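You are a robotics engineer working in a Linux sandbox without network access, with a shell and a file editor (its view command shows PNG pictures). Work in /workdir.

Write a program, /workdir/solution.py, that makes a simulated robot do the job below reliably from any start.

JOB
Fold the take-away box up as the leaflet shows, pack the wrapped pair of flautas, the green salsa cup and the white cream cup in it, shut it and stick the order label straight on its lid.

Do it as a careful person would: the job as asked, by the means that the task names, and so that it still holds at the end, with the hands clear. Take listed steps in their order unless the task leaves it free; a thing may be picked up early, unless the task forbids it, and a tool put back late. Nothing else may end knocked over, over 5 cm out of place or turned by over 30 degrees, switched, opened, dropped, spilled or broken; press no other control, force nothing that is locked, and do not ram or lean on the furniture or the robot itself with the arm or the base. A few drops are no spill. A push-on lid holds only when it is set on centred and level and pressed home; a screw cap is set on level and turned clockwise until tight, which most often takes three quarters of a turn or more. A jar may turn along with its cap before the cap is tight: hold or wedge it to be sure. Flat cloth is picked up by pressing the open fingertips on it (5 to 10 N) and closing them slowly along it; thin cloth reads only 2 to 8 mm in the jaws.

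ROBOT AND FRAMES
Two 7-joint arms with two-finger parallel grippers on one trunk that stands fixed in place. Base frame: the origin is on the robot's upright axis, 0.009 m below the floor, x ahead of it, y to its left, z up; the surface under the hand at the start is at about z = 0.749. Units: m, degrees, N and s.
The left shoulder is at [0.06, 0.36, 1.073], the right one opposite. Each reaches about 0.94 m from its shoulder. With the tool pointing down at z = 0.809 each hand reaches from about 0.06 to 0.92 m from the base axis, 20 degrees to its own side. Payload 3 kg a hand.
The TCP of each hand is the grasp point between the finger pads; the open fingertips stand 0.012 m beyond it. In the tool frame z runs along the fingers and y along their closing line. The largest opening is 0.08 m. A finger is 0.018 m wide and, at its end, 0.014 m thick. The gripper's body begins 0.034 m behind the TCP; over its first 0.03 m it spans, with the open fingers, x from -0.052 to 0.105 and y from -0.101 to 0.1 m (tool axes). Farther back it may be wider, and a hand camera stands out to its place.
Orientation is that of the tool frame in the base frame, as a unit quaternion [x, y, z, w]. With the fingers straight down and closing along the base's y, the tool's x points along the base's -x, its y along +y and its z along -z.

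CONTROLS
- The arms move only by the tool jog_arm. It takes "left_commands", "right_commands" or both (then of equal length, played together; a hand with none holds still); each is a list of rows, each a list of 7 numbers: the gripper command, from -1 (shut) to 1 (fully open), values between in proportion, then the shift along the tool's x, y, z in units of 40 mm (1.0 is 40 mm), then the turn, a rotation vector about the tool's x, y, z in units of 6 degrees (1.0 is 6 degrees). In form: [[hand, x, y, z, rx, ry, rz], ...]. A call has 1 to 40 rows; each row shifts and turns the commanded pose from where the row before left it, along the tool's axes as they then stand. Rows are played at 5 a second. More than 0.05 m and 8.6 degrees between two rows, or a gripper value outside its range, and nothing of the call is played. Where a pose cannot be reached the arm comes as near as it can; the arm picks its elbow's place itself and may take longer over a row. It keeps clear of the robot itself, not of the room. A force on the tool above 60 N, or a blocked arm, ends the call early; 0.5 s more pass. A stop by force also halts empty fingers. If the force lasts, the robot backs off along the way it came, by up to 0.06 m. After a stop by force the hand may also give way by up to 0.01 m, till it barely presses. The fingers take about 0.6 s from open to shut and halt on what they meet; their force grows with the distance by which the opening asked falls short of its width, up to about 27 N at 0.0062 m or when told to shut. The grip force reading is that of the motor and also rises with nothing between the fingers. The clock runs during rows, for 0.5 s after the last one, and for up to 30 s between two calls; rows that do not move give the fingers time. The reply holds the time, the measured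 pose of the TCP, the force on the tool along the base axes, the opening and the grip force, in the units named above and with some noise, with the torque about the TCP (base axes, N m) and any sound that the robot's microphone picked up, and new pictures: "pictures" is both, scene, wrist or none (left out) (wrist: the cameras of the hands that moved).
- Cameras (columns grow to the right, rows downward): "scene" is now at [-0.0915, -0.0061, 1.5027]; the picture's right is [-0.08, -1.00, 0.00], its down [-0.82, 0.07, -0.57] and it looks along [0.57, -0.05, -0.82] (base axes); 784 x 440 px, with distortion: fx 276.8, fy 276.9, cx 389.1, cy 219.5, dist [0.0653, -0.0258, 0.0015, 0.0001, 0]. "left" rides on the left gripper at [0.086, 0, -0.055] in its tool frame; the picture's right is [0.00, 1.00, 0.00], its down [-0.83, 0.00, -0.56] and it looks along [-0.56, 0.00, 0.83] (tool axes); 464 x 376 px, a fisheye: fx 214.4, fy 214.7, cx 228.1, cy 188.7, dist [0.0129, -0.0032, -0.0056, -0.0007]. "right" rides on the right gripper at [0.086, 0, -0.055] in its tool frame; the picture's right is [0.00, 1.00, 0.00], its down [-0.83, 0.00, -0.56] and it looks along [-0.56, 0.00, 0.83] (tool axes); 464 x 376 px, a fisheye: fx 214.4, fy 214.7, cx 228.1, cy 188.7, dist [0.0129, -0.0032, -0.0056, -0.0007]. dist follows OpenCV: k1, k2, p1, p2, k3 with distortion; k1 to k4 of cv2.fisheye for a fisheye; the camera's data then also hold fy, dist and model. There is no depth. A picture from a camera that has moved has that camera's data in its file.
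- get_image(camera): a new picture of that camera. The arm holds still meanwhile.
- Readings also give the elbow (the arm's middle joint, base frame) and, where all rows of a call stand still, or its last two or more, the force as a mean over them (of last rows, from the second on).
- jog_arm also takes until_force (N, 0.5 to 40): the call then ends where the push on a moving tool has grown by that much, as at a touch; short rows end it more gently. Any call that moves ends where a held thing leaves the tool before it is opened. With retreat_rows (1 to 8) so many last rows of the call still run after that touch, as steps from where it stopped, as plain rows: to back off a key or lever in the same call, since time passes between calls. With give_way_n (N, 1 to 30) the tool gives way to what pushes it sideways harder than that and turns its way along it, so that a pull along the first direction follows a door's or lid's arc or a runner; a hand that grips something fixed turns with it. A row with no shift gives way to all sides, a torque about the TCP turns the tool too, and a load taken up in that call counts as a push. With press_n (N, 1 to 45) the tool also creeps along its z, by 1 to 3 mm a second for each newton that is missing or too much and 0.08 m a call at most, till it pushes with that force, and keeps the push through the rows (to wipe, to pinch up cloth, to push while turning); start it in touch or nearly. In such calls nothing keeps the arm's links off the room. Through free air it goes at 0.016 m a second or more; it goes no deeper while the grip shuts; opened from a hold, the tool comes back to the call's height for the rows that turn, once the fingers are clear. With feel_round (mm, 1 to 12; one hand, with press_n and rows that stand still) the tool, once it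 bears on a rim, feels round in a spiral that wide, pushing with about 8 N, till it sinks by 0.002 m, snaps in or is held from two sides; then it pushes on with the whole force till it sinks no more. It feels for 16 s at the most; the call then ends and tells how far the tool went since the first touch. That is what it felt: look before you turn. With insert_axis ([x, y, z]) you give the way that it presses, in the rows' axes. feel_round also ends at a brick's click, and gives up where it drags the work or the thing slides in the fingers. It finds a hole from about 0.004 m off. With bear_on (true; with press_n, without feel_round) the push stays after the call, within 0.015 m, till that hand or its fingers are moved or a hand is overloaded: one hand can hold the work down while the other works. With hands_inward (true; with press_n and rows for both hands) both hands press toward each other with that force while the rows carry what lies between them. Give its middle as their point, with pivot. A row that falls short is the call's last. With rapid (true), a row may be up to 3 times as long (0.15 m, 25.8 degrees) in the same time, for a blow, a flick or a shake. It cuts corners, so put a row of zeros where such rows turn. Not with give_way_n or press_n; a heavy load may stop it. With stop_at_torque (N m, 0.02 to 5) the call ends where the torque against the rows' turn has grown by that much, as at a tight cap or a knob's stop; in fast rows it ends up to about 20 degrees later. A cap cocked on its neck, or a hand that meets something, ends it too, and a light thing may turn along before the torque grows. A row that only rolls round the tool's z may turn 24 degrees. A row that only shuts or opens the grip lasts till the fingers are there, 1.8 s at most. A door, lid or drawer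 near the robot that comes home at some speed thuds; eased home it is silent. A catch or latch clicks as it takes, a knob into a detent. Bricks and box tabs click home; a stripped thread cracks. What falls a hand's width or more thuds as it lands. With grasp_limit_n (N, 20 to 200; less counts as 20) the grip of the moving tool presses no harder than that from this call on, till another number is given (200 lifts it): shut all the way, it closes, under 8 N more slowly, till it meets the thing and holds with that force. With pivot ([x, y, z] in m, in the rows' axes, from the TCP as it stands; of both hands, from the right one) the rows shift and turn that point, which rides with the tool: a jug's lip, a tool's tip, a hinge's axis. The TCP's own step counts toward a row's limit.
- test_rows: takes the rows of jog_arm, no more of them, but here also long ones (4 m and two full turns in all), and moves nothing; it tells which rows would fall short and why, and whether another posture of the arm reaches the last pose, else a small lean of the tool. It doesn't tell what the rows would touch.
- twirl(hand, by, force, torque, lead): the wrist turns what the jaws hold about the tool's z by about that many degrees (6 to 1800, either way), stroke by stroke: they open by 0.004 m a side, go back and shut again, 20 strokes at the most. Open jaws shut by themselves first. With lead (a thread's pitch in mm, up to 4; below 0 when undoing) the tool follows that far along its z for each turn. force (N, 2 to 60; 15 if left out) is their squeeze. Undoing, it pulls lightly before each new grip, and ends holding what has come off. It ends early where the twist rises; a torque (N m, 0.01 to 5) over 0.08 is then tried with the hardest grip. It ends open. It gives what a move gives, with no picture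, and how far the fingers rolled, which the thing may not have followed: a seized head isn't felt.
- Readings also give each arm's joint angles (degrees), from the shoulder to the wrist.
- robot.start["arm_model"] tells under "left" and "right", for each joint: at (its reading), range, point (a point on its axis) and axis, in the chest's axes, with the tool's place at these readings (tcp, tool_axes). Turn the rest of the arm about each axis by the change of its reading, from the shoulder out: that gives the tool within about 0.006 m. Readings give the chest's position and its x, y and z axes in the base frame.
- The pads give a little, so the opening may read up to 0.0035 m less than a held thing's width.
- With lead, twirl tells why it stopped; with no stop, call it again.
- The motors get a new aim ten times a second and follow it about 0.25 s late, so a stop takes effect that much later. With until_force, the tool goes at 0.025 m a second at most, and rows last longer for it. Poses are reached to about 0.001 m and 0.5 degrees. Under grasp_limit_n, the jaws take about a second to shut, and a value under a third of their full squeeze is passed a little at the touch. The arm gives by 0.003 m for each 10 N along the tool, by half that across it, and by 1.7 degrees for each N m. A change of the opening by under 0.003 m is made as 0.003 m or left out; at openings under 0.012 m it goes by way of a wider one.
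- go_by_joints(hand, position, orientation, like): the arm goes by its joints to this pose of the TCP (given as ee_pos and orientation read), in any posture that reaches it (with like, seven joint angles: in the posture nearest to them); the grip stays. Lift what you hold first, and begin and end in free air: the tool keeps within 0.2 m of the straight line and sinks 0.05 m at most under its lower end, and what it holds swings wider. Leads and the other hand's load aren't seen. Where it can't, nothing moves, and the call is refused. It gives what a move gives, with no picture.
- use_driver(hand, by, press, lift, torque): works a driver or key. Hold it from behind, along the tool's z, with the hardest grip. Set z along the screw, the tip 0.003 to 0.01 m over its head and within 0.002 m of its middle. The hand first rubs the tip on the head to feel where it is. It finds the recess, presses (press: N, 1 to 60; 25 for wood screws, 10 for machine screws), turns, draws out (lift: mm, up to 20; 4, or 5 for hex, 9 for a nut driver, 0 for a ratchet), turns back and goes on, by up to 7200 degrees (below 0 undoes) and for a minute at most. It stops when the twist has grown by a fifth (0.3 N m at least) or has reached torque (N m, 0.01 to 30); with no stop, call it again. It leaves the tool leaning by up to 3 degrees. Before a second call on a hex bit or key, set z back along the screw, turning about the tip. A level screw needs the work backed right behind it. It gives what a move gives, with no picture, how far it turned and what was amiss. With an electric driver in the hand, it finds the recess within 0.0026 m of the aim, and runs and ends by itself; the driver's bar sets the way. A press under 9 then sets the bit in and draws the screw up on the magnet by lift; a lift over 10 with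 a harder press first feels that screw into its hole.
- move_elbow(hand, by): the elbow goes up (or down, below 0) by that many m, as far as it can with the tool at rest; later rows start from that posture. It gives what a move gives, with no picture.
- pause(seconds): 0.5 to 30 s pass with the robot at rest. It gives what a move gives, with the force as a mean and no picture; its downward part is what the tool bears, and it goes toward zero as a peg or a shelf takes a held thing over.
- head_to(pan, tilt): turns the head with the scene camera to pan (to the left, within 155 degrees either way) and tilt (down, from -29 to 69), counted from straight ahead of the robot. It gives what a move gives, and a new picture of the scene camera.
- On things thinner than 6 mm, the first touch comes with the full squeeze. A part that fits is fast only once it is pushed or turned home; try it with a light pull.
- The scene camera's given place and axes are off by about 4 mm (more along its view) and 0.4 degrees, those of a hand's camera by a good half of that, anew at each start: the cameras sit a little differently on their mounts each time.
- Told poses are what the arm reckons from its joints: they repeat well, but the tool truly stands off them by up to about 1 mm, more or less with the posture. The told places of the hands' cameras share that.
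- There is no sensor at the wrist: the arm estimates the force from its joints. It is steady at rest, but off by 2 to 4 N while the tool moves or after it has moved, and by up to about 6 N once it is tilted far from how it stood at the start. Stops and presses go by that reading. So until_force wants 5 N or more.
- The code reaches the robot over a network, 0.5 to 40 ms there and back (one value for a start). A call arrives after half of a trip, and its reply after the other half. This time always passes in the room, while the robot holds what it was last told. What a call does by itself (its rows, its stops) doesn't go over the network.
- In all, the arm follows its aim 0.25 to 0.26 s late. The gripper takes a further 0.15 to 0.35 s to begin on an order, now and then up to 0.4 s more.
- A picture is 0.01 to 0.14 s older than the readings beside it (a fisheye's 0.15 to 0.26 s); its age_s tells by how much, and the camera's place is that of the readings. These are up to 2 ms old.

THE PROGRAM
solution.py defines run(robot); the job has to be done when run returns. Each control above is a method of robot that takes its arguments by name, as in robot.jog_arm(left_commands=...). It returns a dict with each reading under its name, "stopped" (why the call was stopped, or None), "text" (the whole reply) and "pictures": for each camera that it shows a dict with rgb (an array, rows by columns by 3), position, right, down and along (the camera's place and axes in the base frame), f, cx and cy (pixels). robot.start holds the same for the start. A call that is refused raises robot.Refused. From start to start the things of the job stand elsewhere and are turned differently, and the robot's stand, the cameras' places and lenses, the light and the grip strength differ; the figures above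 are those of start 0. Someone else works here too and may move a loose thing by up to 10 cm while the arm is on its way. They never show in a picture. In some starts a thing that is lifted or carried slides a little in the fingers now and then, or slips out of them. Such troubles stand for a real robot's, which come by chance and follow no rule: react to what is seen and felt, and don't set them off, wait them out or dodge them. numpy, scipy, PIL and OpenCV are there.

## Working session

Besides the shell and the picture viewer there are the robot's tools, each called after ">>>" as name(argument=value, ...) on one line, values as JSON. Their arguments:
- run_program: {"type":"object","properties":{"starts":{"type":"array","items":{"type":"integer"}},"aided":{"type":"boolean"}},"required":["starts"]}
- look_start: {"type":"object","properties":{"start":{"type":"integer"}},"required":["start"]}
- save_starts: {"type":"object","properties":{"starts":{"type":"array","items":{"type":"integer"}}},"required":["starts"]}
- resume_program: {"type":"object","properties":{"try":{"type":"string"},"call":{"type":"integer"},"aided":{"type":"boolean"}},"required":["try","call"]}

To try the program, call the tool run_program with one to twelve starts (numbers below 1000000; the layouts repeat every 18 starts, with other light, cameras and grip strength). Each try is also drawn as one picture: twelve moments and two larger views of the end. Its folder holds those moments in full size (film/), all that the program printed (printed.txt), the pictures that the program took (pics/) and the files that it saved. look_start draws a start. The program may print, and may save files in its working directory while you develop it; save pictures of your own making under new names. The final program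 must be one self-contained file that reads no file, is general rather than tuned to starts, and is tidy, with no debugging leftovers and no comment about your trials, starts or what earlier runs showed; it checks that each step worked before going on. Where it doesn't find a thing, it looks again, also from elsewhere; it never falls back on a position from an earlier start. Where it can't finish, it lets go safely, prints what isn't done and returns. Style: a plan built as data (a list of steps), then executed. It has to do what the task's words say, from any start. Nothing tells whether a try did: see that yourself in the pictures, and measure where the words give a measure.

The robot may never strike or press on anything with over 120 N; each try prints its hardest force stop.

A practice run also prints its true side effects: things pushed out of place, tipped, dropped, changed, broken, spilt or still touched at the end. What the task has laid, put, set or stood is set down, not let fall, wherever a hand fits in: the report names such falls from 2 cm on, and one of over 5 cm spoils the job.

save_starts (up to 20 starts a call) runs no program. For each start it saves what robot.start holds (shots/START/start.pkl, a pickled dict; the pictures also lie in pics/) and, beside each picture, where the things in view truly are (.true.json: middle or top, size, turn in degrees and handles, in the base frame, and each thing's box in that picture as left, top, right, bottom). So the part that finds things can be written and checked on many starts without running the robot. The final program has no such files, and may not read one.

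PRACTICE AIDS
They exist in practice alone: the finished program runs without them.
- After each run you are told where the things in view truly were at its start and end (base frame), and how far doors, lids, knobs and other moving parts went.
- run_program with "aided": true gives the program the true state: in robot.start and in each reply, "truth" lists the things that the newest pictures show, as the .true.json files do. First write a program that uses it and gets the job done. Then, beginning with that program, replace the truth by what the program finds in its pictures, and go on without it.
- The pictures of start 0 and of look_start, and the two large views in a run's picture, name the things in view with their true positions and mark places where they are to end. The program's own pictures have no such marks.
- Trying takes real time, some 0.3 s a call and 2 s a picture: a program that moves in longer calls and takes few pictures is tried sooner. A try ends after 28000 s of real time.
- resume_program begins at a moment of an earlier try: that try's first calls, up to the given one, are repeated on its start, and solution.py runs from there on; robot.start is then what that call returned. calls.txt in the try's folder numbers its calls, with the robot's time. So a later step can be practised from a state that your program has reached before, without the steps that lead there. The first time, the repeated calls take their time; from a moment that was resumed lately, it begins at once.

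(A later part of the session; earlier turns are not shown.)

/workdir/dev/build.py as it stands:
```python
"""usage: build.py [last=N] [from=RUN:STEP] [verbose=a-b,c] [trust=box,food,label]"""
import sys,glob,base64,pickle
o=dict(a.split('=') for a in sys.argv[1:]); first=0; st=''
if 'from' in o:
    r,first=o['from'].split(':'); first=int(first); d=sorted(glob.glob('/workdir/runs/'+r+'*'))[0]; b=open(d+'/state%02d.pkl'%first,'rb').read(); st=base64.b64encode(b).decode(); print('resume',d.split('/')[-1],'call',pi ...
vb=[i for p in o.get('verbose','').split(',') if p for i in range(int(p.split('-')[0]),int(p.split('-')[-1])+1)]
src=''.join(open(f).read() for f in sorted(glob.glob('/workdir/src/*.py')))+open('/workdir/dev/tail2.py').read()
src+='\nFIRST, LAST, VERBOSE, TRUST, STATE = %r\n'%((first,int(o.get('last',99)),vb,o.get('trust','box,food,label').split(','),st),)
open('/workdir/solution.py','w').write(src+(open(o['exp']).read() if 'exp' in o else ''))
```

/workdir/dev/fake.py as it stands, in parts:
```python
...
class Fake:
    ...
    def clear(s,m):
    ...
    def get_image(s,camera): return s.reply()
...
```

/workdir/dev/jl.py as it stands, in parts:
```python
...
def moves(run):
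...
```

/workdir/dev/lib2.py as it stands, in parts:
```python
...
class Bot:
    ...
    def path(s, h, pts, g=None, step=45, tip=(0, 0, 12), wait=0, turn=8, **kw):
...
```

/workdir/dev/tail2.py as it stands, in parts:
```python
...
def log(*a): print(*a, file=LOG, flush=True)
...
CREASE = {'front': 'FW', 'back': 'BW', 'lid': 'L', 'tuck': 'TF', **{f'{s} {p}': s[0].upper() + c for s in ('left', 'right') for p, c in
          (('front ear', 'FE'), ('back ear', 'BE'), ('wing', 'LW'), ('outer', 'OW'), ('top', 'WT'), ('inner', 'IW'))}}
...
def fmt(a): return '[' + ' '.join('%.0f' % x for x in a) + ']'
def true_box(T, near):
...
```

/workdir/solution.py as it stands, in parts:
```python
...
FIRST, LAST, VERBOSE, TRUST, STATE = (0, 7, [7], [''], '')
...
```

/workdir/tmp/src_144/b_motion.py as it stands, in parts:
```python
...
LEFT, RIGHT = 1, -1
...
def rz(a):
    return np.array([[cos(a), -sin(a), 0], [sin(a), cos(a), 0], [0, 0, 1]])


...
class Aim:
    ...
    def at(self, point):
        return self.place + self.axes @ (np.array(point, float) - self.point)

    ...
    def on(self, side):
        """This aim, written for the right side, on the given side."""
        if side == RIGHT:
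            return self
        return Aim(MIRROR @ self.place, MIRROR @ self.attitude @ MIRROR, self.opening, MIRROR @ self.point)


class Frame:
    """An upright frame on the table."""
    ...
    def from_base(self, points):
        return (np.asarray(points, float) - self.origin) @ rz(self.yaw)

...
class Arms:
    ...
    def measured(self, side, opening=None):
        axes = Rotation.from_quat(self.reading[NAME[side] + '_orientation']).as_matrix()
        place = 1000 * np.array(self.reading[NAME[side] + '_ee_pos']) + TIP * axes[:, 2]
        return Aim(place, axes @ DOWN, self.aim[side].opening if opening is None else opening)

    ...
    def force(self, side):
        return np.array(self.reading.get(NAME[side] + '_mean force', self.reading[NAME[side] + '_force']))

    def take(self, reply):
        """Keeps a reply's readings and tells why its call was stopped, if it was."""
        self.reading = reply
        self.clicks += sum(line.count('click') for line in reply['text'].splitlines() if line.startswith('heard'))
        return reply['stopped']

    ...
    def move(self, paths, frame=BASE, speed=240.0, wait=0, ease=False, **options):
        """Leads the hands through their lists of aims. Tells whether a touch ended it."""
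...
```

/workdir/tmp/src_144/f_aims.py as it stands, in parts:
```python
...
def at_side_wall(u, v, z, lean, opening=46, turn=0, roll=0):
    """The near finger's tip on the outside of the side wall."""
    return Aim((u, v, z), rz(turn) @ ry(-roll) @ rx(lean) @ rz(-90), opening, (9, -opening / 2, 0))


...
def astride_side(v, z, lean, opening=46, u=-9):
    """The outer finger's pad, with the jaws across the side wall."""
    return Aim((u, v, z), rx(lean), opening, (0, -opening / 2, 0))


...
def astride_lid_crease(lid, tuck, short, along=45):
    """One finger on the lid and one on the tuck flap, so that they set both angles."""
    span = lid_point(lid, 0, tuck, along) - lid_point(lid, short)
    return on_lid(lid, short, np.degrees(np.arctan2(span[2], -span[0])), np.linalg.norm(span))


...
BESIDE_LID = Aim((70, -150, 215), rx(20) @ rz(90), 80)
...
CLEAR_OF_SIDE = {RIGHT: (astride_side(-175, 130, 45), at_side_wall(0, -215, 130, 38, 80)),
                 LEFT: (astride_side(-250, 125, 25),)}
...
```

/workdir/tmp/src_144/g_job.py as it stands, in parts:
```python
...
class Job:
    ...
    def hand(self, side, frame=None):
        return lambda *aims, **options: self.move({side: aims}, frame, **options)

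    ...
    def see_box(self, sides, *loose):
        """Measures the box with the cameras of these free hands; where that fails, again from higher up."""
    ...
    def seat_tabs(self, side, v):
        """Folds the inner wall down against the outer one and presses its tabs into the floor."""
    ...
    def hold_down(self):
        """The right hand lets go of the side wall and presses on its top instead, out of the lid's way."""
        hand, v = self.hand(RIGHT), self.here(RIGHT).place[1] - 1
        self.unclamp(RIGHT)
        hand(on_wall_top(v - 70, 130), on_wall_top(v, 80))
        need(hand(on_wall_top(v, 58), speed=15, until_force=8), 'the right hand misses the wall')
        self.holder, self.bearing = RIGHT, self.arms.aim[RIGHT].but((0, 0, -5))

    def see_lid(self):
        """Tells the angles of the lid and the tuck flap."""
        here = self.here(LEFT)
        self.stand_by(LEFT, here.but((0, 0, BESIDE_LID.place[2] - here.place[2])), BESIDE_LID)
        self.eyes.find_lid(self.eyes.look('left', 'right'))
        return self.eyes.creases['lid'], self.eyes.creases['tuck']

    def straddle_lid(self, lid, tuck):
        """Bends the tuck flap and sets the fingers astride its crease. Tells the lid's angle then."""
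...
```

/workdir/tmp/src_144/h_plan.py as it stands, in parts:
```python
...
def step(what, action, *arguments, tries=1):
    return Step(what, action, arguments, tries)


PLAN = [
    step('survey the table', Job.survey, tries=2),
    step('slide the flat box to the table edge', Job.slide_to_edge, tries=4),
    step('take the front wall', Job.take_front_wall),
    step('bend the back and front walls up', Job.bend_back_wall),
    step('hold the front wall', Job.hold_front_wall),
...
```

View /workdir/runs/144_start85/film/10_172s.png

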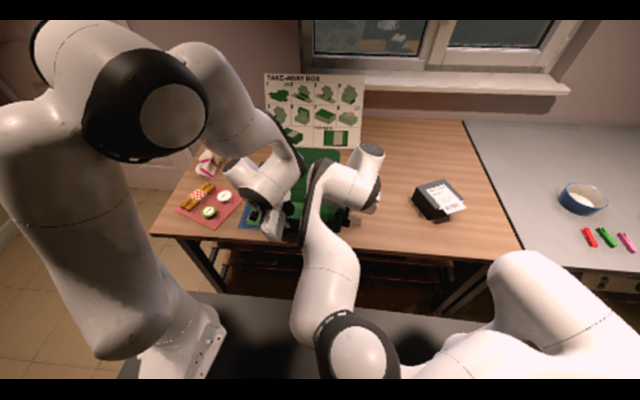

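```bash
cd /workdir && python dev/jl.py 145 7 | head -8; for r in 129_start49 116_start31; do echo $r; python dev/jl.py $r 4 7 | cut -c1-170 | head -46 | awk 'NR%2==0 || NR>30'; done; for f in $(grep -l "meet the other" runs/1[0-3]*/log.txt); do awk -v f=$f '/^==/{s=$2} /meet the other/{c[s]++} END{for(k in c) print f, "step", k, c[k]}' $f; done; cat dev/fake.py
```

```text
7 t150 R[20 -170 28] r[16 30 4 130 88 40 29]  
7 t153 R[-18 -102 50] r[12 34 10 127 90 59 20]  
7 t155 R[-18 -93 50] r[14 29 12 135 114 46 16]  
7 t157 R[-18 -93 50] r[18 25 14 136 114 34 21]  
7 t163 R[-9 -93 46] r[111 56 -69 131 93 58 -18]  SHORT
7 t164 R[-9 -94 25] r[111 56 -69 131 93 58 -19]  SHORT
7 t165 R[-9 -96 28] r[110 56 -69 131 93 58 -19]  SHORT
7 t166 R[-9 -96 28] r[110 56 -69 131 93 58 -19]  SHORT
129_start49
4 t85 R[-62 -80 41] r[42 22 4 138 96 19 -137] arms:20(w7/w5) 
4 t89 R[-62 -80 41] r[42 22 4 138 96 19 -138] arms:20(w7/w5) 
4 t92 L[-62 80 42] l[48 15 -16 150 91 26 -144]  
4 t95 L[-62 80 43] l[48 15 -16 150 91 26 -144]  
4 t100 R[-20 -205 170] L[-62 80 41] r[31 -6 -5 152 48 31 -14] l[48 15 -16 150 92 26 -145]  
5 t106 R[-88 -135 38] r[39 17 0 148 106 28 27]  
5 t109 R[108 -165 45] r[30 27 -7 129 78 35 44]  
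5 t112 R[36 -108 38] r[29 27 -2 133 88 46 27]  
5 t117 R[25 -68 33] r[28 31 2 131 107 49 20]  
5 t122 R[-20 -205 170] r[29 -6 -3 152 46 31 -14]  
6 t126 R[-9 -238 83] r[28 8 -2 148 63 26 -32]  
6 t129 R[-5 -168 125] r[26 6 1 145 78 36 -43]  
6 t134 R[-5 -98 99] r[57 16 -16 135 14 28 28]  
6 t138 R[-9 -60 82] r[27 19 8 135 102 41 -59]  
7 t144 R[20 -170 28] r[19 31 0 129 87 43 30]  
7 t147 R[-18 -102 50] r[15 35 6 126 89 61 22]  
7 t148 R[-18 -93 50] r[16 29 9 134 112 48 17]  
7 t150 R[-18 -93 50] r[21 25 10 135 111 36 22]  
7 t156 R[-9 -93 46] r[87 31 -43 131 71 33 -14] arms:50(block/body) SHORT
116_start31
4 t86 R[-62 -80 41] r[45 22 2 138 97 19 -136] arms:16(w7/w5) 
4 t89 R[-62 -80 41] r[45 22 2 138 97 19 -136] arms:17(w7/w5) 
4 t92 L[-62 75 39] l[85 20 -44 151 18 22 -64] arms:17(w7/w5) 
4 t95 L[-62 80 43] l[39 14 -7 151 91 24 -144]  
4 t98 L[-62 77 38] l[39 14 -7 151 91 24 -145]  
4 t103 R[-20 -205 170] L[-62 80 41] r[34 -6 -6 153 46 30 -13] l[39 14 -7 151 92 24 -146]  
5 t108 R[-88 -135 38] r[42 17 -3 148 106 28 27]  
5 t112 R[108 -165 45] r[35 27 -11 129 80 37 43]  
5 t114 R[36 -108 38] r[32 28 -5 133 89 47 27]  
5 t120 R[25 -68 33] r[30 31 0 131 108 50 20]  
5 t124 R[-20 -205 170] r[33 -6 -6 152 47 31 -14]  
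6 t128 R[-9 -238 83] r[32 8 -6 148 64 26 -33]  
6 t132 R[-5 -168 125] r[30 6 -3 145 79 36 -44]  
6 t136 R[-5 -98 99] r[60 16 -19 135 16 28 27]  
6 t140 R[-9 -60 82] r[31 19 5 135 103 42 -59]  
7 t144 R[0 -215 130] r[23 10 -6 141 69 40 48]  
7 t146 R[20 -170 28] r[22 30 -3 129 89 44 30]  
7 t149 R[-18 -102 50] r[18 35 3 126 90 62 21]  
7 t151 R[-18 -93 50] r[21 29 5 134 113 50 17]  
7 t153 R[-18 -93 50] r[25 25 6 136 112 38 22]  
7 t158 R[-9 -93 46] r[102 43 -59 131 85 46 -19]  SHORT
runs/112_start31/log.txt step 7 1
runs/116_start20/log.txt step 3 2
runs/116_start31/log.txt step 7 1
runs/117_start20/log.txt step 3 1
runs/118_start20/log.txt step 3 1
runs/124_start24/log.txt step 27 1
runs/129_start38/log.txt step 3 1
runs/129_start49/log.txt step 7 1
runs/134_start74/log.txt step 3 2
"""Offline dry run: kinematics, clearances and a sketch. usage: fake.py START [program]"""
import sys, pickle, json, glob, os, numpy as np, cv2
sys.path.insert(0,'/workdir/dev')
from kin import frames,to_q,to_read
from scipy.spatial import cKDTree, ConvexHull
from scipy.spatial.transform import Rotation as Rot
def hull_pts(v,d=7):
    v=np.array(v,float); H=ConvexHull(v); out=[]
    for s in H.simplices:
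        a,b,c=v[s]; n=int(max(np.linalg.norm(b-a),np.linalg.norm(c-a),np.linalg.norm(c-b))/d)+1
        i,j=np.meshgrid(np.arange(n+1),np.arange(n+1)); m=i+j<=n
        out.append(a+np.outer(i[m]/n,b-a)+np.outer(j[m]/n,c-a))
    p=np.vstack([v]+out); _,k=np.unique(np.round(p/(d*.7)),axis=0,return_index=True); return np.vstack([v,p[k]])
def slab(*lv): return [(x,y,-up) for up,x0,x1,y0,y1 in lv for x in (x0,x1) for y in (y0,y1)]
def cyl(r,u0,u1): return [(r*np.cos(a),r*np.sin(a),-u) for a in np.arange(16)*np.pi/8 for u in (u0,u1)]
BLOCK_Y=float(os.environ.get('BY',35))
PARTS={'body':hull_pts(slab((46,-15,15,-98,98),(62,-21,21,-102,102),(100,-28,28,-98,98),(112,-28,28,-85,85))),
 'block':hull_pts(slab((50,-52,-28,-BLOCK_Y,BLOCK_Y),(95,-52,-28,-BLOCK_Y,BLOCK_Y))),
 'cam':hull_pts(slab((57,80,100,-15,15),(75,70,110,-15,15),(95,80,100,-15,15))),
 'stalk':hull_pts(slab((76,70,80,-10,10),(90,70,80,-10,10),(98,25,30,-10,10),(112,25,30,-10,10))),
 'wrist':hull_pts(cyl(44,112,200),10)}
FINGER=hull_pts(slab((0,-9,9,0,13.5),(37,-10,10,0,25),(50,-10,10,0,25)),3)
def hand_parts(w):
    return dict(PARTS,fA=FINGER+[0,w/2,0],fB=FINGER*[1,-1,1]-[0,w/2,0])
def capsules(h,T):
    P=lambda k,*p:T[k][:3,:3]@np.array(p,float)+1000*T[k][:3,3]
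    pr=(0,-60,-120) if h=='right' else (60,0,-120)
    return {'up':(P(3,0,0,-316),P(3,0,0,-70),62),'elb':(P(4,0,0,-60),P(4,0,0,60),60),'fore':(P(5,0,0,-340),P(5,0,0,-210),58),
      'fore2':(P(5,0,60,-200),P(5,0,90,-30),36),'w5':(P(5,0,0,0),P(5,0,82,0),48),'w7':(P(7,0,0,-42),P(7,0,0,60),46),'knob':(P(8,0,0,-120),P(8,*pr),28)}
def cap_pts(c):
    return {k:(a+np.linspace(0,1,12)[:,None]*(b-a),r) for k,(a,b,r) in c.items()}
class Fake:
    fake=True
    class Refused(Exception): pass
    def __init__(s,n,prog=None):
        s.start=pickle.load(open(f'/workdir/shots/{n%18}/start.pkl','rb')); s.prog=prog
        s.q={h:to_q(h,s.start[h+'_joint angles']) for h in ('left','right')}; s.home={h:s.q[h].copy() for h in s.q}
        s.lim={h:np.sort(np.stack([to_q(h,np.array(s.start['arm_model'][h]['range'])[:,k]) for k in (0,1)]),0) for h in s.q}
        s.cmd={h:(np.array(s.start[h+'_ee_pos']),Rot.from_quat(s.start[h+'_orientation']).as_matrix()) for h in s.q}
        s.w={h:80. for h in s.q}; s.t=0; s.box=None; s.ang={}; s.snaps=[]; s.n=0; s.quiet=False; s.worst={}
        th={}
        for f in sum([glob.glob(f'/workdir/shots/{n%18+k}/pics/*.true.json') for k in (36,18,0)],[]):
            for t in json.load(open(f))['things']: th[t['name']]=t
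        s.th=th; s.start['truth']=list(th.values()); s.z=1000*th['take-away box']['foot_top_z'][0]
        def blk(c,yaw,size,z0,z1):
            v=np.array([(a*size[0]/2,b*size[1]/2,z) for a in (-1,1) for b in (-1,1) for z in (z0,z1)])
            return hull_pts(v)@Rot.from_euler('z',yaw,degrees=True).as_matrix().T+[c[0],c[1],s.z]
        l=th['order label']; a=np.radians(l['yaw']+90)
        s.obs={'feeder':blk(1000*np.array(l['centre'][:2])+28*np.array([np.cos(a),np.sin(a)]),l['yaw'],(120,120),0,75)}
        s.obs['food']=np.vstack([blk(1000*np.array(th[k]['centre']),th[k]['yaw'],1000*np.array(th[k]['size']),8,34) for k in ('wrapped pair of flautas','green salsa cup','white cream cup')])
        s.tree={k:cKDTree(v) for k,v in s.obs.items()}
    def ik(s,h,p,R):
        q=s.q[h].copy(); lo,hi=s.lim[h]+np.radians([[1],[-1]]); hi[3]=-np.radians(32)
        for it in range(40):
            T=frames(h,q); e=np.r_[p-T[8][:3,3],.3*Rot.from_matrix(R@T[8][:3,:3].T).as_rotvec()]
            if it>1 and np.linalg.norm(e)<2e-5: break
            J=np.array([np.r_[np.cross(T[i][:3,2],T[8][:3,3]-T[i][:3,3]),.3*T[i][:3,2]] for i in range(1,8)]).T
            W=np.diag(np.clip(np.minimum(q-lo,hi-q)/.12,.02,1))
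            Ji=W@J.T@np.linalg.inv(J@W@J.T+1e-5*np.eye(6))
            dq=Ji@e; dq*=min(1,.15/(np.abs(dq).max()+1e-9))
            q=np.clip(q+dq*(.4 if it<3 else 1)+(np.eye(7)-Ji@J)@(s.home[h]-q)*(.003 if it==0 else 0),lo,hi)
        s.q[h]=q; return np.linalg.norm(e)*1000
    def geo(s,h):
        T=frames(h,s.q[h]); R=T[8][:3,:3]; p=1000*T[8][:3,3]+12*R[:,2]
        g={k:(v@R.T+p,0) for k,v in hand_parts(s.w[h]).items()}; g.update(cap_pts(capsules(h,T))); return g
    def clear(s,m):
        G={h:s.geo(h) for h in s.q}
        def upd(k,d,what):
            if k not in m or d<m[k][0]: m[k]=(d,what)
        Rt={k:(cKDTree(p),r,p.mean(0),np.linalg.norm(p-p.mean(0),axis=1).max()) for k,(p,r) in G['right'].items()}
        for k,(p,r) in G['left'].items():
            c=p.mean(0); rad=np.linalg.norm(p-c,axis=1).max()
            for k2,(t,r2,c2,rad2) in Rt.items():
                if np.linalg.norm(c-c2)-rad-rad2-r-r2<60: upd('arms',t.query(p,distance_upper_bound=200)[0].min()-r-r2,k+'/'+k2)
        for h in G:
            for k,(p,r) in G[h].items():
                if k[0]!='f' or k[1]=='o': upd('table',p[:,2].min()-r-s.z,h[0]+k)
                upd('platform',np.hypot(np.maximum(p[:,0]-167,0),np.maximum(p[:,2]-740,0)).min()-r,h[0]+k)
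                if p[:,2].min()-r-s.z<110:
                    for o,t in s.tree.items(): upd(o,t.query(p,distance_upper_bound=100)[0].min()-r,h[0]+k)
            d=np.degrees(np.minimum(s.q[h]-s.lim[h][0],s.lim[h][1]-s.q[h])); upd('joint',d.min(),h[0]+str(d.argmin()+1))
    def jog_arm(s,left_commands=None,right_commands=None,**kw):
        C={h:c for h,c in (('left',left_commands),('right',right_commands)) if c}; m={}; s.n+=1; err=0
        for i in range(len(list(C.values())[0])):
            for h,c in C.items():
                r=np.array(c[i]); p,R=s.cmd[h]; assert np.linalg.norm(r[1:4])<=1.25 and abs(r[0])<=1
                s.cmd[h]=(p+R@r[1:4]*.04,R@Rot.from_rotvec(np.radians(6*r[4:])).as_matrix()); s.w[h]=40*(r[0]+1)
                err=max(err,s.ik(h,*s.cmd[h]))
            s.t+=.2; s.clear(m)
        s.t+=.5; lim=dict(arms=13,table=-7,feeder=12,food=8,joint=4,platform=10)
        bad={k:v for k,v in m.items() if v[0]<lim[k]}
        if err>1: bad['IK']=(-err,'')
        for k,v in bad.items():
            if k not in s.worst or v[0]<s.worst[k][0]: s.worst[k]=(round(v[0]),v[1],s.n)
        return s.reply(' '.join('%s:%.0f(%s)'%(k,*v) for k,v in bad.items())+(''.join(' '+str(to_read(h,s.q[h]).round().astype(int).tolist()) for h in C) if os.environ.get('J') else ''))
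    def reply(s,text=''):
        r={'t':s.t,'stopped':None,'text':text,'pictures':{}}
        for h in s.q:
            r.update({h+'_ee_pos':s.cmd[h][0],h+'_orientation':Rot.from_matrix(s.cmd[h][1]).as_quat(),h+'_force':[0,0,0],h+'_grasp_force':0,h+'_gripper_width':s.w[h]/1000,h+'_joint angles':to_read(h,s.q[h]).round()})
        return r
    def go_by_joints(s,hand,position,orientation,like):
        s.q[hand]=to_q(hand,like); s.cmd[hand]=(np.array(position),Rot.from_quat(orientation).as_matrix()); e=s.ik(hand,*s.cmd[hand]); s.t+=3; return s.reply('IK %.0f'%e)
    def get_image(s,camera): return s.reply()
    def pause(s,seconds): s.t+=seconds; return s.reply()
    def state(s,F,ang):
        s.ang.update(ang); out={k:F.to_base(v) for k,v in zip(s.prog['PANELS'],s.prog['folded'](s.ang))}; G={h:s.geo(h) for h in s.q}; o=[]
        for k,v in out.items():
            n=np.cross(v[1]-v[0],v[-1]-v[0]); n/=np.linalg.norm(n); t=cKDTree(hull_pts(np.vstack([v+n*1.3,v-n*1.3]),4))
            for h in G:
                for p,(pts,r) in G[h].items():
                    d=t.query(pts,distance_upper_bound=100)[0].min()-r
                    if d<(3 if p in('fA','fB') else 9): o.append('%s%s-%s:%.0f'%(h[0],p,k,d))
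        s.prog['log']('   #%d near'%len(s.snaps),', '.join(o)); s.snaps.append((F,out,G))
    def draw(s,idx,path='/workdir/tmp/m.png'):
        rows=[]
        for i in idx:
            F,out,G=s.snaps[i]; row=[]
            for ax,ay,oy in (((0,-1,0),(0,0,-1),400),((1,0,0),(0,0,-1),400),((0,-1,0),(-1,0,0),280)):
                sc=.7; im=np.full((int(440*sc),int(640*sc),3),255,np.uint8)
                pr=lambda P:((F.from_base(P)@np.array([ax,ay]).T+[320,oy])*sc).round().astype(np.int32)
                def poly(P,col,r=0,a=.25):
                    q=pr(P)
                    if r: q=np.vstack([q+(sc*r*np.array([np.cos(t),np.sin(t)])).astype(np.int32) for t in np.arange(16)*np.pi/8])
                    q=cv2.convexHull(q); l=im.copy(); cv2.fillPoly(l,[q],col); cv2.addWeighted(l,a,im,1-a,0,im); cv2.polylines(im,[q],True,col,1,cv2.LINE_AA)
                for v in s.obs.values(): poly(v,(90,90,90))
                for h,col in (('left',(200,60,0)),('right',(0,0,220))):
                    for p,r in G[h].values(): poly(p,col,r,.1 if r else .2)
                for v in out.values(): poly(v,(0,140,0),0,.15)
                if ay[2]: cv2.line(im,(0,int(oy*sc)),(999,int(oy*sc)),(0,0,0))
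                cv2.putText(im,str(i),(3,15),0,.5,(0,0,0)); im[:,-1]=0; row.append(im)
            rows.append(np.hstack(row))
        cv2.imwrite(path,np.vstack(rows))
if __name__=='__main__':
    os.chdir(os.environ.get('WD','/workdir/tmp')); prog={}; exec(open('/workdir/solution.py').read(),prog)
    f=Fake(int(sys.argv[1]),prog)
    for d in os.environ.get('Q','').split():
        for l in open(glob.glob('/workdir/runs/%s*/joints.txt'%d)[0]):
            h='left' if l[0]=='1' else 'right'; f.q[h]=to_q(h,eval(l[l.rindex('['):])); T=frames(h,f.q[h])[8]; f.cmd[h]=(T[:3,3],T[:3,:3])
        f.start.update(f.reply())
    prog['run'](f)
    import re
    print(re.sub(r' d\[[^]]*\] e\S+| F\[[^]]*\]','',open('log.txt').read()))
    if len(sys.argv)>2: f.draw([int(a) for a in sys.argv[2:]])
```

```bash
cd /workdir && cat > tmp/j7.py <<'E'
import sys,glob,re; sys.path.insert(0,'dev')
from jl import *
seen=set()
for d in sorted(glob.glob('runs/11[268]_*')+glob.glob('runs/129_*')+glob.glob('runs/13[04]_*'))[::-1]:
    n=int(d.split('start')[1])%18
    if n in seen and n!=13: continue
    t=open(d+'/log.txt').read()
    if '== 8' not in t or '== 4' not in t: continue
    seen.add(n)
    box=re.findall(r'   box (\[.*?\])',t[:t.index('== 7')])[-1]
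    o=[]
    for s,l,f,rd,hs in moves(d[5:]):
        if s==7 and ('R[-9 -93 46]' in l or 'R[-9 -95 12]' in l and len(o)==1):
            m={}; f.clear(m); o.append('r'+str(np.round(rd['right']).astype(int).tolist()).replace(',','')+(' l'+str(np.round(rd['left']).astype(int).tolist()).replace(',','') if not o else '')+' %.0f(%s)'%m['arms']+(' SHORT' if 'out of' in l else ''))
    print(n,d[5:],box,*o)
E
python tmp/j7.py; grep -h "meet the other" runs/134_start74/log.txt runs/129_start38/log.txt runs/116_start20/log.txt runs/124_start24/log.txt runs/129_start49/log.txt runs/116_start31/log.txt| cut -c1-300
```

```text
2 134_start74 [456 -207 -0] r[20 10 -7 157 12 14 2] l[22 37 34 130 28 -3 -72] 28(block/body) r[27 16 -14 155 5 10 7] 42(block/body)
17 130_start53 [473 -130 -1] r[38 16 -13 149 19 16 6] l[5 37 40 139 13 -6 -68] 26(block/body) r[42 22 -18 148 15 13 11] 39(block/body)
16 130_start52 [455 -99 1] r[26 16 0 150 6 14 20] l[26 28 26 134 88 7 -130] 27(block/body) r[34 21 -9 149 0 12 25] 40(block/body)
15 130_start51 [457 -63 1] r[50 18 -16 146 22 17 12] l[-9 37 52 148 33 -12 -91] 26(block/body) r[52 24 -19 145 19 15 15] 42(block/body)
14 130_start50 [454 -11 1] r[55 21 -16 141 22 19 18] l[38 19 5 144 97 18 -141] 28(block/body) r[57 25 -19 140 18 18 21] 42(block/body)
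5 130_start41 [452 -118 -0] r[20 13 4 153 3 14 21] l[12 32 41 135 71 -2 -116] 26(block/body) r[29 18 -7 152 -6 12 28] 41(block/body)
1 130_start37 [454 -163 0] r[37 13 -16 154 21 14 1] l[13 37 39 136 21 -7 -69] 29(block/body) r[40 19 -19 153 18 10 3] 43(block/body)
13 129_start49 [460 68 0] r[87 31 -43 131 71 33 -14] l[51 15 -18 150 93 27 -146] 50(block/body) SHORT
12 129_start48 [505 22 -0] r[56 28 -19 129 25 26 18] l[10 24 24 141 80 14 -137] 27(block/body)
11 129_start47 [458 -17 1] r[55 19 -18 142 20 20 19] l[51 19 -8 143 98 21 -140] 28(block/body)
10 129_start46 [453 -67 0] r[36 17 -5 148 10 15 22] l[4 32 46 138 82 -2 -132] 25(block/body)
9 129_start45 [455 6 1] r[62 21 -22 139 25 22 17] l[6 20 35 146 92 9 -142] 26(block/body)
8 129_start44 [454 -41 1] r[49 17 -14 145 17 19 19] l[-16 35 55 151 31 -9 -90] 26(block/body)
7 129_start43 [475 -137 -0] r[34 16 -11 149 16 15 9] l[14 35 38 133 53 -1 -100] 25(block/body)
6 129_start42 [441 -20 1] r[57 21 -18 143 27 17 15] l[-15 35 44 155 -8 -13 -60] 27(block/body)
3 129_start39 [458 -3 1] r[51 21 -13 140 18 19 21] l[-22 39 61 149 58 -12 -121] 27(block/body)
0 129_start36 [421 -69 0] r[30 12 2 153 3 15 29] l[27 22 25 140 102 9 -141] 26(block/body)
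4 118_start40 [453 35 0] r[68 24 -24 136 28 24 19] l[11 18 25 148 90 16 -144] 27(block/body)
13 116_start31 [459 69 0] r[102 43 -59 131 85 46 -19] l[38 14 -6 151 92 24 -146] 54(block/body) SHORT
13 112_start31 [456 67 0] r[108 50 -66 131 90 53 -20] l[44 15 -12 151 94 26 -147] 54(block/body) SHORT
 t74 L[-149 75 141] d[6 0 2] w2.9 left hand out of reach, approached as far as the arm can: row 11 (row 11: the arm would meet the other arm; short by 0.006 m and 1.0 degrees) 
 t74 L[-62 75 45] d[-81 0 98] w2.9 left hand out of reach, approached as far as the arm can: row 1 (row 1: the arm would meet the other arm; short by 0.016 m and 1.0 degrees) 
 t72 L[-62 75 45] d[-101 -0 85] w2.9 left hand out of reach, approached as far as the arm can: row 2 (row 2: the arm would meet the other arm; short by 0.008 m and 0.0 degrees) 
 t72 L[-149 75 141] d[6 -0 2] w2.9 left hand out of reach, approached as far as the arm can: row 11 (row 11: the arm would meet the other arm; short by 0.006 m and 1.0 degrees) 
 t72 L[-62 75 45] d[-82 -0 98] w2.9 left hand out of reach, approached as far as the arm can: row 1 (row 1: the arm would meet the other arm; short by 0.015 m and 1.0 degrees) 
 t457 L[-24 -34 46] d[0 -0 -7] w64.1 left hand out of reach, approached as far as the arm can: row 1 (row 1: the arm would meet the other arm; short by 0.005 m and 5.0 degrees) 
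 t156 R[-9 -93 46] d[-0 -2 4] w46.6 F[1 -5 2] right hand out of reach, approached as far as the arm can: row 20 (row 20: the arm would meet the other arm; short by 0.002 m and 4.0 degrees) 
 t158 R[-9 -93 46] d[-0 -2 4] w46.1 g2 F[0 -6 6] right hand out of reach, approached as far as the arm can: row 20 (row 20: the arm would meet the other arm; short by 0.003 m and 6.0 degrees) 
```

```bash
cd /workdir && cat > tmp/exp85b.py <<'E'

def frame_from(job, side, aim):
    m = job.arms.measured(side); a = aim.on(side)
    R = m.attitude @ a.attitude.T; yaw = np.degrees(np.arctan2(R[1, 0], R[0, 0]))
    return Frame(*(m.at(a.point) - rz(yaw) @ a.place), yaw)
def setup(job):
    job.eyes.box = frame_from(job, RIGHT, CLEAR_OF_SIDE[RIGHT][-1]); job.holder = LEFT; job.arms.aim[LEFT].opening = 0
    A = job.arms; hand = job.hand(RIGHT)
    def J(): log('      r', fmt(A.reading['right_joint angles']), 'elbow', fmt(1000 * np.array(A.reading['right_elbow'])), 'l', fmt(A.reading['left_joint angles']), fmt(1000 * np.array(A.reading['left_elbow'])))
    hand(at_side_wall(20, -200, 66, 39, 80), at_side_wall(20, -170, 28, 46, 80), speed=80)
    hand(at_side_wall(20, -142, 29, 52, 80, 3), at_side_wall(20, -128, 41, 59, 80, 6),
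         at_side_wall(20, -103, 49, 66, 80, 11), at_side_wall(-18, -102, 50, 66, 80, 10), speed=60)
    hand(at_side_wall(-19, -91, 50, 66, 80, 4), at_side_wall(-18, -93, 50, 60, 80, -9), speed=20)
    hand(at_side_wall(-18, -93, 50, 50, 46, -9), speed=30, ease=True, wait=1); J()
    for aim in (at_side_wall(-18, -93, 50, 45, 46, -10, 40), astride_side(-93, 50, 45), astride_side(-93, 50, 36), astride_side(-93, 50, 28), astride_side(-93, 50, 20),
             astride_side(-93, 49, 12), astride_side(-93, 46, 2)):
        hand(aim, speed=40); J()
        if abs(A.reading['right_joint angles'][2]) > 20:
            r = job.robot.move_elbow(hand='right', by=0.1); A.take(r); log('   ELBOW', [l for l in r['text'].split('\n') if not l.startswith(('left_', 'right_', 'chest', 'head'))]); J()
            hand(aim, speed=40); J()
    job.seat_tabs(RIGHT, -93.5); J()
PLAN[7] = step('lock the right', setup); FIRST = 7
E
python dev/build.py last=7 trust= exp=tmp/exp85b.py
```

```text
(no output)
```

>>> resume_program(try="144_start85", call=88, aided=true)

```text
start 85: the program ran to its end; ended at 191 s after 32 calls; force stops 0; side effects: order box front is still touched; order box right side is still touched; picture: runs/146_start85/film.png
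truly, at the start (base frame, m): take-away box middle [0.533, 0.114, 0.746], turned -134.0 degrees; wrapped pair of flautas middle [0.499, 0.517, 0.765], turned -22.0 degrees; take-away box inside top [0.536, 0.111, 0.748], turned -134.0 degrees; green salsa cup middle [0.428, 0.448, 0.765], turned -22.0 degrees; white cream cup middle [0.502, 0.417, 0.765], turned -22.0 degrees; order label middle [0.533, -0.37, 0.82], turned -63.0 degrees; take-away box lid middle [0.666, -0.013, 0.746], turned to 0.0 degrees (shut 90.0, open 0.0); pink prep board middle [0.48, 0.468, 0.749], turned -22.0 degrees; take-away box tuck flap middle [0.73, -0.073, 0.746], turned to -0.0 degrees (shut 90.0, open 0.0); take-away box back wall middle [0.6, 0.05, 0.746], turned to -0.0 degrees (shut 90.0, open 0.0); take-away box left lid wing middle [0.743, 0.066, 0.746], turned to 0.0 degrees (shut 90.0, open 0.0); take-away box right lid wing middle [0.591, -0.094, 0.746], turned to 0.0 degrees (shut 90.0, open 0.0); take-away box left front ear middle [0.551, 0.266, 0.746], turned to -0.0 degrees (shut 90.0, open 0.0); take-away box left back ear middle [0.684, 0.14, 0.746], turned to 0.0 degrees (shut 90.0, open 0.0); take-away box right back ear middle [0.515, -0.038, 0.746], turned to 0.0 degrees (shut 90.0, open 0.0); take-away box front wall middle [0.466, 0.178, 0.746], turned to 0.0 degrees (shut 90.0, open 0.0)
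truly, at the end (base frame, m): take-away box middle [0.461, 0.073, 0.747], turned -90.0 degrees; wrapped pair of flautas middle [0.499, 0.517, 0.765], turned -22.0 degrees; take-away box inside top [0.465, 0.073, 0.749], turned -90.0 degrees; green salsa cup middle [0.428, 0.448, 0.765], turned -22.0 degrees; white cream cup middle [0.502, 0.417, 0.765], turned -22.0 degrees; take-away box right inner wall middle [0.46, -0.018, 0.781], turned to 97.7 degrees (shut 90.0, open 0.0); take-away box right outer wall middle [0.46, -0.025, 0.78], turned to 90.4 degrees (shut 90.0, open 0.0); take-away box right front ear middle [0.426, -0.022, 0.778], turned to 90.0 degrees (shut 90.0, open 0.0); take-away box right wall top middle [0.46, -0.021, 0.811], turned to 81.5 degrees (shut 90.0, open 0.0); take-away box left front ear middle [0.399, 0.196, 0.777], turned to 0.0 degrees (shut 90.0, open 0.0); take-away box right back ear middle [0.496, -0.022, 0.779], turned to 90.0 degrees (shut 90.0, open 0.0); take-away box front wall middle [0.399, 0.073, 0.778], turned to 89.4 degrees (shut 90.0, open 0.0); take-away box left outer wall middle [0.461, 0.203, 0.747], turned to 0.5 degrees (shut 90.0, open 0.0); take-away box left wall top middle [0.461, 0.238, 0.747], turned to 1.2 degrees (shut 90.0, open 0.0); take-away box back wall middle [0.523, 0.073, 0.779], turned to 87.5 degrees (shut 90.0, open 0.0); take-away box right lid wing middle [0.528, -0.037, 0.872], turned to -0.3 degrees (shut 90.0, open 0.0)
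truly, parts that move: take-away box lid turns from 90 (shut) to 0 (open) degrees: 0 at the start, 0 to 0 on the way, 0 at the end; take-away box tuck flap turns from 90 (shut) to 0 (open) degrees: -0 at the start, -0 to -0 on the way, -0 at the end; take-away box back wall turns from 90 (shut) to 0 (open) degrees: -0 at the start, -0 to 87.5 on the way, 87.5 at the end; take-away box left lid wing turns from 90 (shut) to 0 (open) degrees: 0 at the start, 0 to 0 on the way, 0 at the end; take-away box right lid wing turns from 90 (shut) to 0 (open) degrees: 0 at the start, -0.3 to 0.1 on the way, -0.3 at the end; take-away box left front ear turns from 90 (shut) to 0 (open) degrees: -0 at the start, -0 to -0 on the way, 0 at the end; take-away box left back ear turns from 90 (shut) to 0 (open) degrees: 0 at the start, 0 to 0.1 on the way, 0.1 at the end; take-away box right back ear turns from 90 (shut) to 0 (open) degrees: 0 at the start, 0 to 96.9 on the way, 90 at the end
```

```bash
cd /workdir && cat runs/146*/log.txt | cut -c1-230
```

```text
== 7 lock the right @0
 t149 R[20 -170 28] w80.0  
 t152 R[-18 -102 50] d[-0 -2 -0] w80.0  
 t154 R[-18 -93 50] d[0 -2 -1] w80.0 F[-2 -5 -1]  
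 t156 R[-18 -93 50] w45.9 F[-2 -7 -1]  
      r [17 26 14 136 114 34 20] elbow [252 -279 1324] l [46 15 -14 151 91 26 -145] [184 260 1358]
 t159 R[-18 -93 50] d[-0 -2 1] w46.2  
      r [105 41 -58 145 164 49 -6] elbow [64 -108 1281] l [46 15 -14 150 91 26 -145] [184 260 1358]
   ELBOW ['t: 160.1', 'right hand out of reach, approached as far as the arm can: row 1']
      r [105 41 -58 145 163 49 -6] elbow [65 -108 1281] l [46 15 -14 150 91 26 -145] [184 260 1358]
 t161 R[-18 -93 50] d[0 -3 1] w46.2  
      r [105 41 -58 145 163 49 -6] elbow [65 -108 1281] l [46 15 -14 150 91 26 -145] [184 260 1358]
 t164 R[-9 -93 50] w46.5  
      r [103 52 -68 138 119 74 -43] elbow [72 -82 1245] l [46 15 -14 150 91 26 -145] [184 260 1358]
   ELBOW ['t: 165.1']
      r [70 26 -34 136 106 47 -53] elbow [172 -190 1328] l [46 15 -14 151 92 26 -146] [185 260 1358]
 t166 R[-9 -93 50] w46.5 g3  
      r [70 26 -34 136 106 47 -53] elbow [172 -190 1328] l [46 15 -14 151 92 26 -146] [185 260 1358]
 t167 R[-9 -93 50] w46.5 g2 F[-2 -6 -1]  
      r [74 26 -34 134 98 38 -43] elbow [160 -183 1329] l [46 15 -14 150 92 26 -146] [185 260 1358]
   ELBOW ['t: 167.7', 'right hand out of reach, approached as far as the arm can: row 1']
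      r [59 23 -20 134 95 32 -44] elbow [182 -208 1335] l [46 15 -14 150 92 26 -145] [185 260 1358]
 t168 R[-9 -93 50] w46.5 g3 F[-1 -5 -1]  
      r [59 23 -20 134 95 32 -44] elbow [182 -208 1335] l [46 15 -14 150 92 26 -145] [185 260 1358]
 t169 R[-9 -93 50] w46.5 g2 F[-1 -6 1]  
      r [63 23 -20 133 84 27 -32] elbow [175 -199 1333] l [46 15 -14 150 92 26 -145] [185 260 1358]
   ELBOW ['t: 170.0', 'right hand out of reach, approached as far as the arm can: row 1']
      r [63 23 -20 133 84 27 -32] elbow [175 -199 1333] l [46 15 -14 150 91 26 -145] [185 260 1358]
 t171 R[-9 -93 50] w46.5 g2 F[-1 -6 1]  
      r [63 23 -20 133 84 27 -32] elbow [175 -199 1333] l [46 15 -14 150 91 26 -145] [185 260 1358]
 t171 R[-9 -93 50] w46.5 g3 F[-1 -6 0]  
      r [67 24 -23 133 70 24 -16] elbow [167 -188 1329] l [46 15 -14 150 91 26 -145] [185 260 1358]
   ELBOW ['t: 172.7', 'right hand out of reach, approached as far as the arm can: row 1']
      r [41 22 4 135 56 15 -9] elbow [204 -228 1335] l [46 15 -14 150 91 26 -145] [185 260 1358]
 t173 R[-9 -93 50] w46.8 g3  
      r [41 22 4 135 56 15 -9] elbow [205 -228 1335] l [46 15 -14 150 91 26 -145] [185 260 1358]
 t174 R[-9 -93 49] w46.5 g3 F[-1 -6 3]  
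      r [51 23 -7 134 38 18 10] elbow [192 -211 1332] l [46 15 -14 150 91 26 -145] [185 260 1358]
 t175 R[-9 -93 46] d[0 -0 3] w46.8 g3 F[0 -7 8]  
      r [63 26 -18 131 23 25 27] elbow [178 -188 1324] l [46 15 -14 151 91 26 -145] [185 260 1358]
 t177 R[-9 -94 25] d[1 -0 2] w29.5 g3 F[0 -4 6]  
 t179 R[-9 -96 28] w17.7 g6  
 t180 R[-9 -96 28] w10.9 g26 F[-0 -8 2]  
 t182 R[-9 -95 28] w9.6 g18 F[-0 -7 1]  
 t184 R[-9 -95 12] d[2 1 10] w9.9 g20 F[-2 -11 25] heard: click, click 
 t185 R[-9 -95 8] d[2 1 13] w9.9 g20 F[-5 -13 34]  
 t186 R[-9 -95 21] w9.9 g20 F[1 -6 2]  
 t187 R[-9 -94 21] w13.3 g3 F[-0 -6 2]  
 t189 R[-9 -94 12] d[2 1 9] w13.9 g5 F[-3 -10 22]  
 t190 R[-9 -94 21] w13.3 g3 F[0 -7 4]  
 t191 R[-9 -94 25] w25.1 g4 F[1 -6 -2]  
      r [62 29 -17 131 22 23 27] elbow [187 -177 1312] l [46 15 -14 151 91 26 -145] [185 260 1358]
END box[1 2 1] y-0 t0 BW=69 RIW=12 RWT=24 tab[58.6 120.8]
```

```bash
cd /workdir
cat > tmp/exp87.py <<'E'

def frame_from(job, side, aim):
    m = job.arms.measured(side); a = aim.on(side)
    R = m.attitude @ a.attitude.T; yaw = np.degrees(np.arctan2(R[1, 0], R[0, 0]))
    return Frame(*(m.at(a.point) - rz(yaw) @ a.place), yaw)
def S(job, cams=('right',)):
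    spy = job.robot; spy.T = {}
    for c in cams: spy.get_image(camera=c)
    G, ang = true_box(spy.T, job.eyes.box)
    log('      ', G and np.r_[job.eyes.box.from_base(G.origin)[:2], G.yaw - job.eyes.box.yaw], ' '.join('%s=%.1f' % (k, ang[k]) for k in ('L', 'TF', 'BW', 'FW', 'RLW', 'LLW', 'ROW', 'RWT', 'RIW', 'LOW', 'LWT') if k in ang), 'FR', fmt(job.arms.force(RIGHT)))
def setup(job):
    job.eyes.box = frame_from(job, LEFT, BESIDE_LID); job.holder = RIGHT; job.arms.aim[RIGHT].opening = 0
    E = job.eyes
    E.creases.update({k: 90 for k in CREASE}, lid=-24, tuck=70); E.creases.update({'left wing': 82, 'right wing': 82})
    job.see_box([LEFT], 'lid', 'tuck'); S(job, ('left', 'right'))
    G, _ = true_box(job.robot.T, E.box); E.box = G
def exp(job):
    setup(job)
    job.hold_down(); S(job)
    hand, (lid, tuck) = job.hand(LEFT), job.see_lid()
    job.arms.move({RIGHT: [job.bearing]}, wait=1); S(job)
    job.straddle_lid(lid, tuck); S(job)
    for pose in ((12, 106, 48), (18, 106, 53), (22, 106, 57), (25, 106, 59), (28, 106, 61), (31, 106, 63), (34, 106, 64), (42, 106, 66)):
        t = hand(astride_lid_crease(*pose), speed=35, ease=True, until_force=20); S(job)
        if t: break
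PLAN[31] = step('exp', exp); FIRST = 31
E
python dev/build.py last=31 trust=box exp=tmp/exp87.py; grep -n -i "wing" src/c_box.py; cat src/c_box.py | head -52
```

```text
24:    wing = [(127.5, 87), (131, 100), (137, 110), (147, 120), (160, 130), (177, 140), (218, 140), (237, 87)]
29:                ('wing', 'lid', 87, wing),

# ---------------------------------------------------------------- the box's cut

CARD = 2.6
HALF_DEPTH, HALF_WIDTH, WALL = 61.5, 98.3, 63.0


def cut_pattern():
    """The panels of the flat blank: name -> (parent, point on the crease, crease axis, outline)."""
    def both_sides(half):
        return half + [(u, -v) for u, v in reversed(half)]

    def both_ends(half):
        return half + [(-u, v) for u, v in reversed(half)]

    panels = {
        'floor': (None, None, None, both_sides([(-61.5, 98.3), (61.5, 98.3)])),
        'front': ('floor', (-61.5, 0), (0, 1), both_sides([(-114.5, 3), (-118, 8), (-124.5, 10), (-124.5, 95), (-61.5, 95)])),
        'back': ('floor', (61.5, 0), (0, -1), both_sides([(61.5, 95), (124.5, 95)])),
        'lid': ('back', (124.5, 0), (0, -1), both_sides([(124.5, 87), (244, 87)])),
        'tuck': ('lid', (244, 0), (0, -1), both_sides([(244, 81), (284, 81), (294, 76), (300, 65)])),
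    }
    ear = [(63.5, 95), (63.5, 150), (105, 150), (119, 127), (121, 95)]
    wing = [(127.5, 87), (131, 100), (137, 110), (147, 120), (160, 130), (177, 140), (218, 140), (237, 87)]
    for side, name in NAME.items():
        for panel, parent, crease, outline in (
                ('front ear', 'front', 95, [(-u, v) for u, v in ear]),
                ('back ear', 'back', 95, ear),
                ('wing', 'lid', 87, wing),
                ('outer', 'floor', 98.3, both_ends([(61.5, 98.3), (61.5, 161.3)])),
                ('top', name + ' outer', 161.3, both_ends([(58, 161.3), (58, 168)])),
                ('inner', name + ' top', 168, both_ends([(58, 168), (55.5, 227.5)]))):
            panels[f'{name} {panel}'] = (parent, (0, side * crease), (side, 0), [(u, side * v) for u, v in outline])
    return panels


PANELS = cut_pattern()


def folded(angles, skin=0.0):
    """The panels' outlines in the box frame, so far off the card's middle, with the creases bent by these angles."""
    placed, outlines = {}, []
    for name, (parent, crease, axis, outline) in PANELS.items():
        turn, shift = np.eye(3), np.array([0, 0, CARD / 2])
        if parent:
            bend = ry(axis[1] * angles.get(name, 0)) if axis[1] else rx(axis[0] * angles.get(name, 0))
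            turn, shift = placed[parent]
            turn, shift = turn @ bend, shift + turn @ (np.eye(3) - bend) @ (*crease, 0)
        placed[name] = turn, shift
        outlines.append(np.array(outline, float) @ turn[:, :2].T + shift + skin * turn[:, 2])
    return outlines
```

>>> resume_program(try="144_start87", call=389, aided=true)

```text
start 87: the program ran to its end; ended at 600 s after 38 calls; force stops 0; side effects: order box lid is still touched; order box flap is still touched; order box right side is still touched; order box right roll is still touched; picture: runs/147_start87/film.png
truly, at the start (base frame, m): take-away box middle [0.488, -0.171, 0.737], turned -62.0 degrees; wrapped pair of flautas middle [0.589, 0.214, 0.757], turned 85.0 degrees; take-away box inside top [0.492, -0.169, 0.739], turned -62.0 degrees; green salsa cup middle [0.679, 0.163, 0.756], turned 85.0 degrees; white cream cup middle [0.686, 0.249, 0.756], turned 85.0 degrees; order label middle [0.495, -0.491, 0.811], turned -102.0 degrees; take-away box right wall top middle [0.566, -0.316, 0.737], turned to 0.0 degrees (shut 90.0, open 0.0); take-away box right outer wall middle [0.55, -0.285, 0.737], turned to 0.0 degrees (shut 90.0, open 0.0); take-away box right inner wall middle [0.583, -0.346, 0.737], turned to 0.0 degrees (shut 90.0, open 0.0); take-away box right front ear middle [0.466, -0.322, 0.737], turned to -0.0 degrees (shut 90.0, open 0.0); pink prep board middle [0.643, 0.209, 0.74], turned 85.0 degrees; label feeder middle [0.52, -0.497, 0.773], turned -102.0 degrees; take-away box right back ear middle [0.627, -0.235, 0.737], turned to 0.0 degrees (shut 90.0, open 0.0); take-away box front wall middle [0.407, -0.215, 0.737], turned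 to 0.0 degrees (shut 90.0, open 0.0); take-away box left lid wing middle [0.599, 0.014, 0.737], turned to 0.0 degrees (shut 90.0, open 0.0); take-away box left back ear middle [0.511, -0.02, 0.737], turned to 0.0 degrees (shut 90.0, open 0.0)
truly, at the end (base frame, m): take-away box middle [0.45, -0.018, 0.737], turned -90.0 degrees; wrapped pair of flautas middle [0.484, -0.019, 0.752], turned 90.0 degrees; take-away box inside top [0.454, -0.018, 0.739], turned -90.0 degrees; green salsa cup middle [0.428, -0.077, 0.751], turned 146.0 degrees; white cream cup middle [0.429, 0.015, 0.751], turned 117.0 degrees; order label middle [0.495, -0.491, 0.811], turned -102.0 degrees; take-away box right wall top middle [0.451, -0.112, 0.8], turned to 90.8 degrees (shut 90.0, open 0.0); take-away box right lid wing middle [0.454, -0.106, 0.832], turned to 87.8 degrees (shut 90.0, open 0.0); take-away box tuck flap middle [0.421, -0.018, 0.868], turned to 111.3 degrees (shut 90.0, open 0.0); take-away box lid middle [0.472, -0.018, 0.846], turned to 38.4 degrees (shut 90.0, open 0.0); take-away box right outer wall middle [0.451, -0.116, 0.769], turned to 90.0 degrees (shut 90.0, open 0.0); take-away box right inner wall middle [0.451, -0.109, 0.769], turned to 88.6 degrees (shut 90.0, open 0.0); take-away box front wall middle [0.389, -0.018, 0.769], turned to 89.6 degrees (shut 90.0, open 0.0); take-away box back wall middle [0.511, -0.018, 0.769], turned to 91.2 degrees (shut 90.0, open 0.0); take-away box left lid wing middle [0.454, 0.071, 0.832], turned to 87.2 degrees (shut 90.0, open 0.0); take-away box left wall top middle [0.45, 0.078, 0.801], turned to 84.3 degrees (shut 90.0, open 0.0)
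truly, parts that move: take-away box right wall top turns from 90 (shut) to 0 (open) degrees: 0 at the start, 0 to 99.3 on the way, 90.8 at the end; take-away box right outer wall turns from 90 (shut) to 0 (open) degrees: 0 at the start, 0 to 90.8 on the way, 90 at the end; take-away box right inner wall turns from 90 (shut) to 0 (open) degrees: 0 at the start, 0 to 111 on the way, 88.6 at the end; take-away box right front ear turns from 90 (shut) to 0 (open) degrees: -0 at the start, -0 to 140.8 on the way, 89.6 at the end; take-away box right back ear turns from 90 (shut) to 0 (open) degrees: 0 at the start, 0 to 131.9 on the way, 89.6 at the end; take-away box front wall turns from 90 (shut) to 0 (open) degrees: 0 at the start, -14 to 90 on the way, 89.6 at the end; take-away box left lid wing turns from 90 (shut) to 0 (open) degrees: 0 at the start, -3.8 to 145.6 on the way, 87.2 at the end; take-away box left back ear turns from 90 (shut) to 0 (open) degrees: 0 at the start, -0.1 to 134.8 on the way, 89.6 at the end
```

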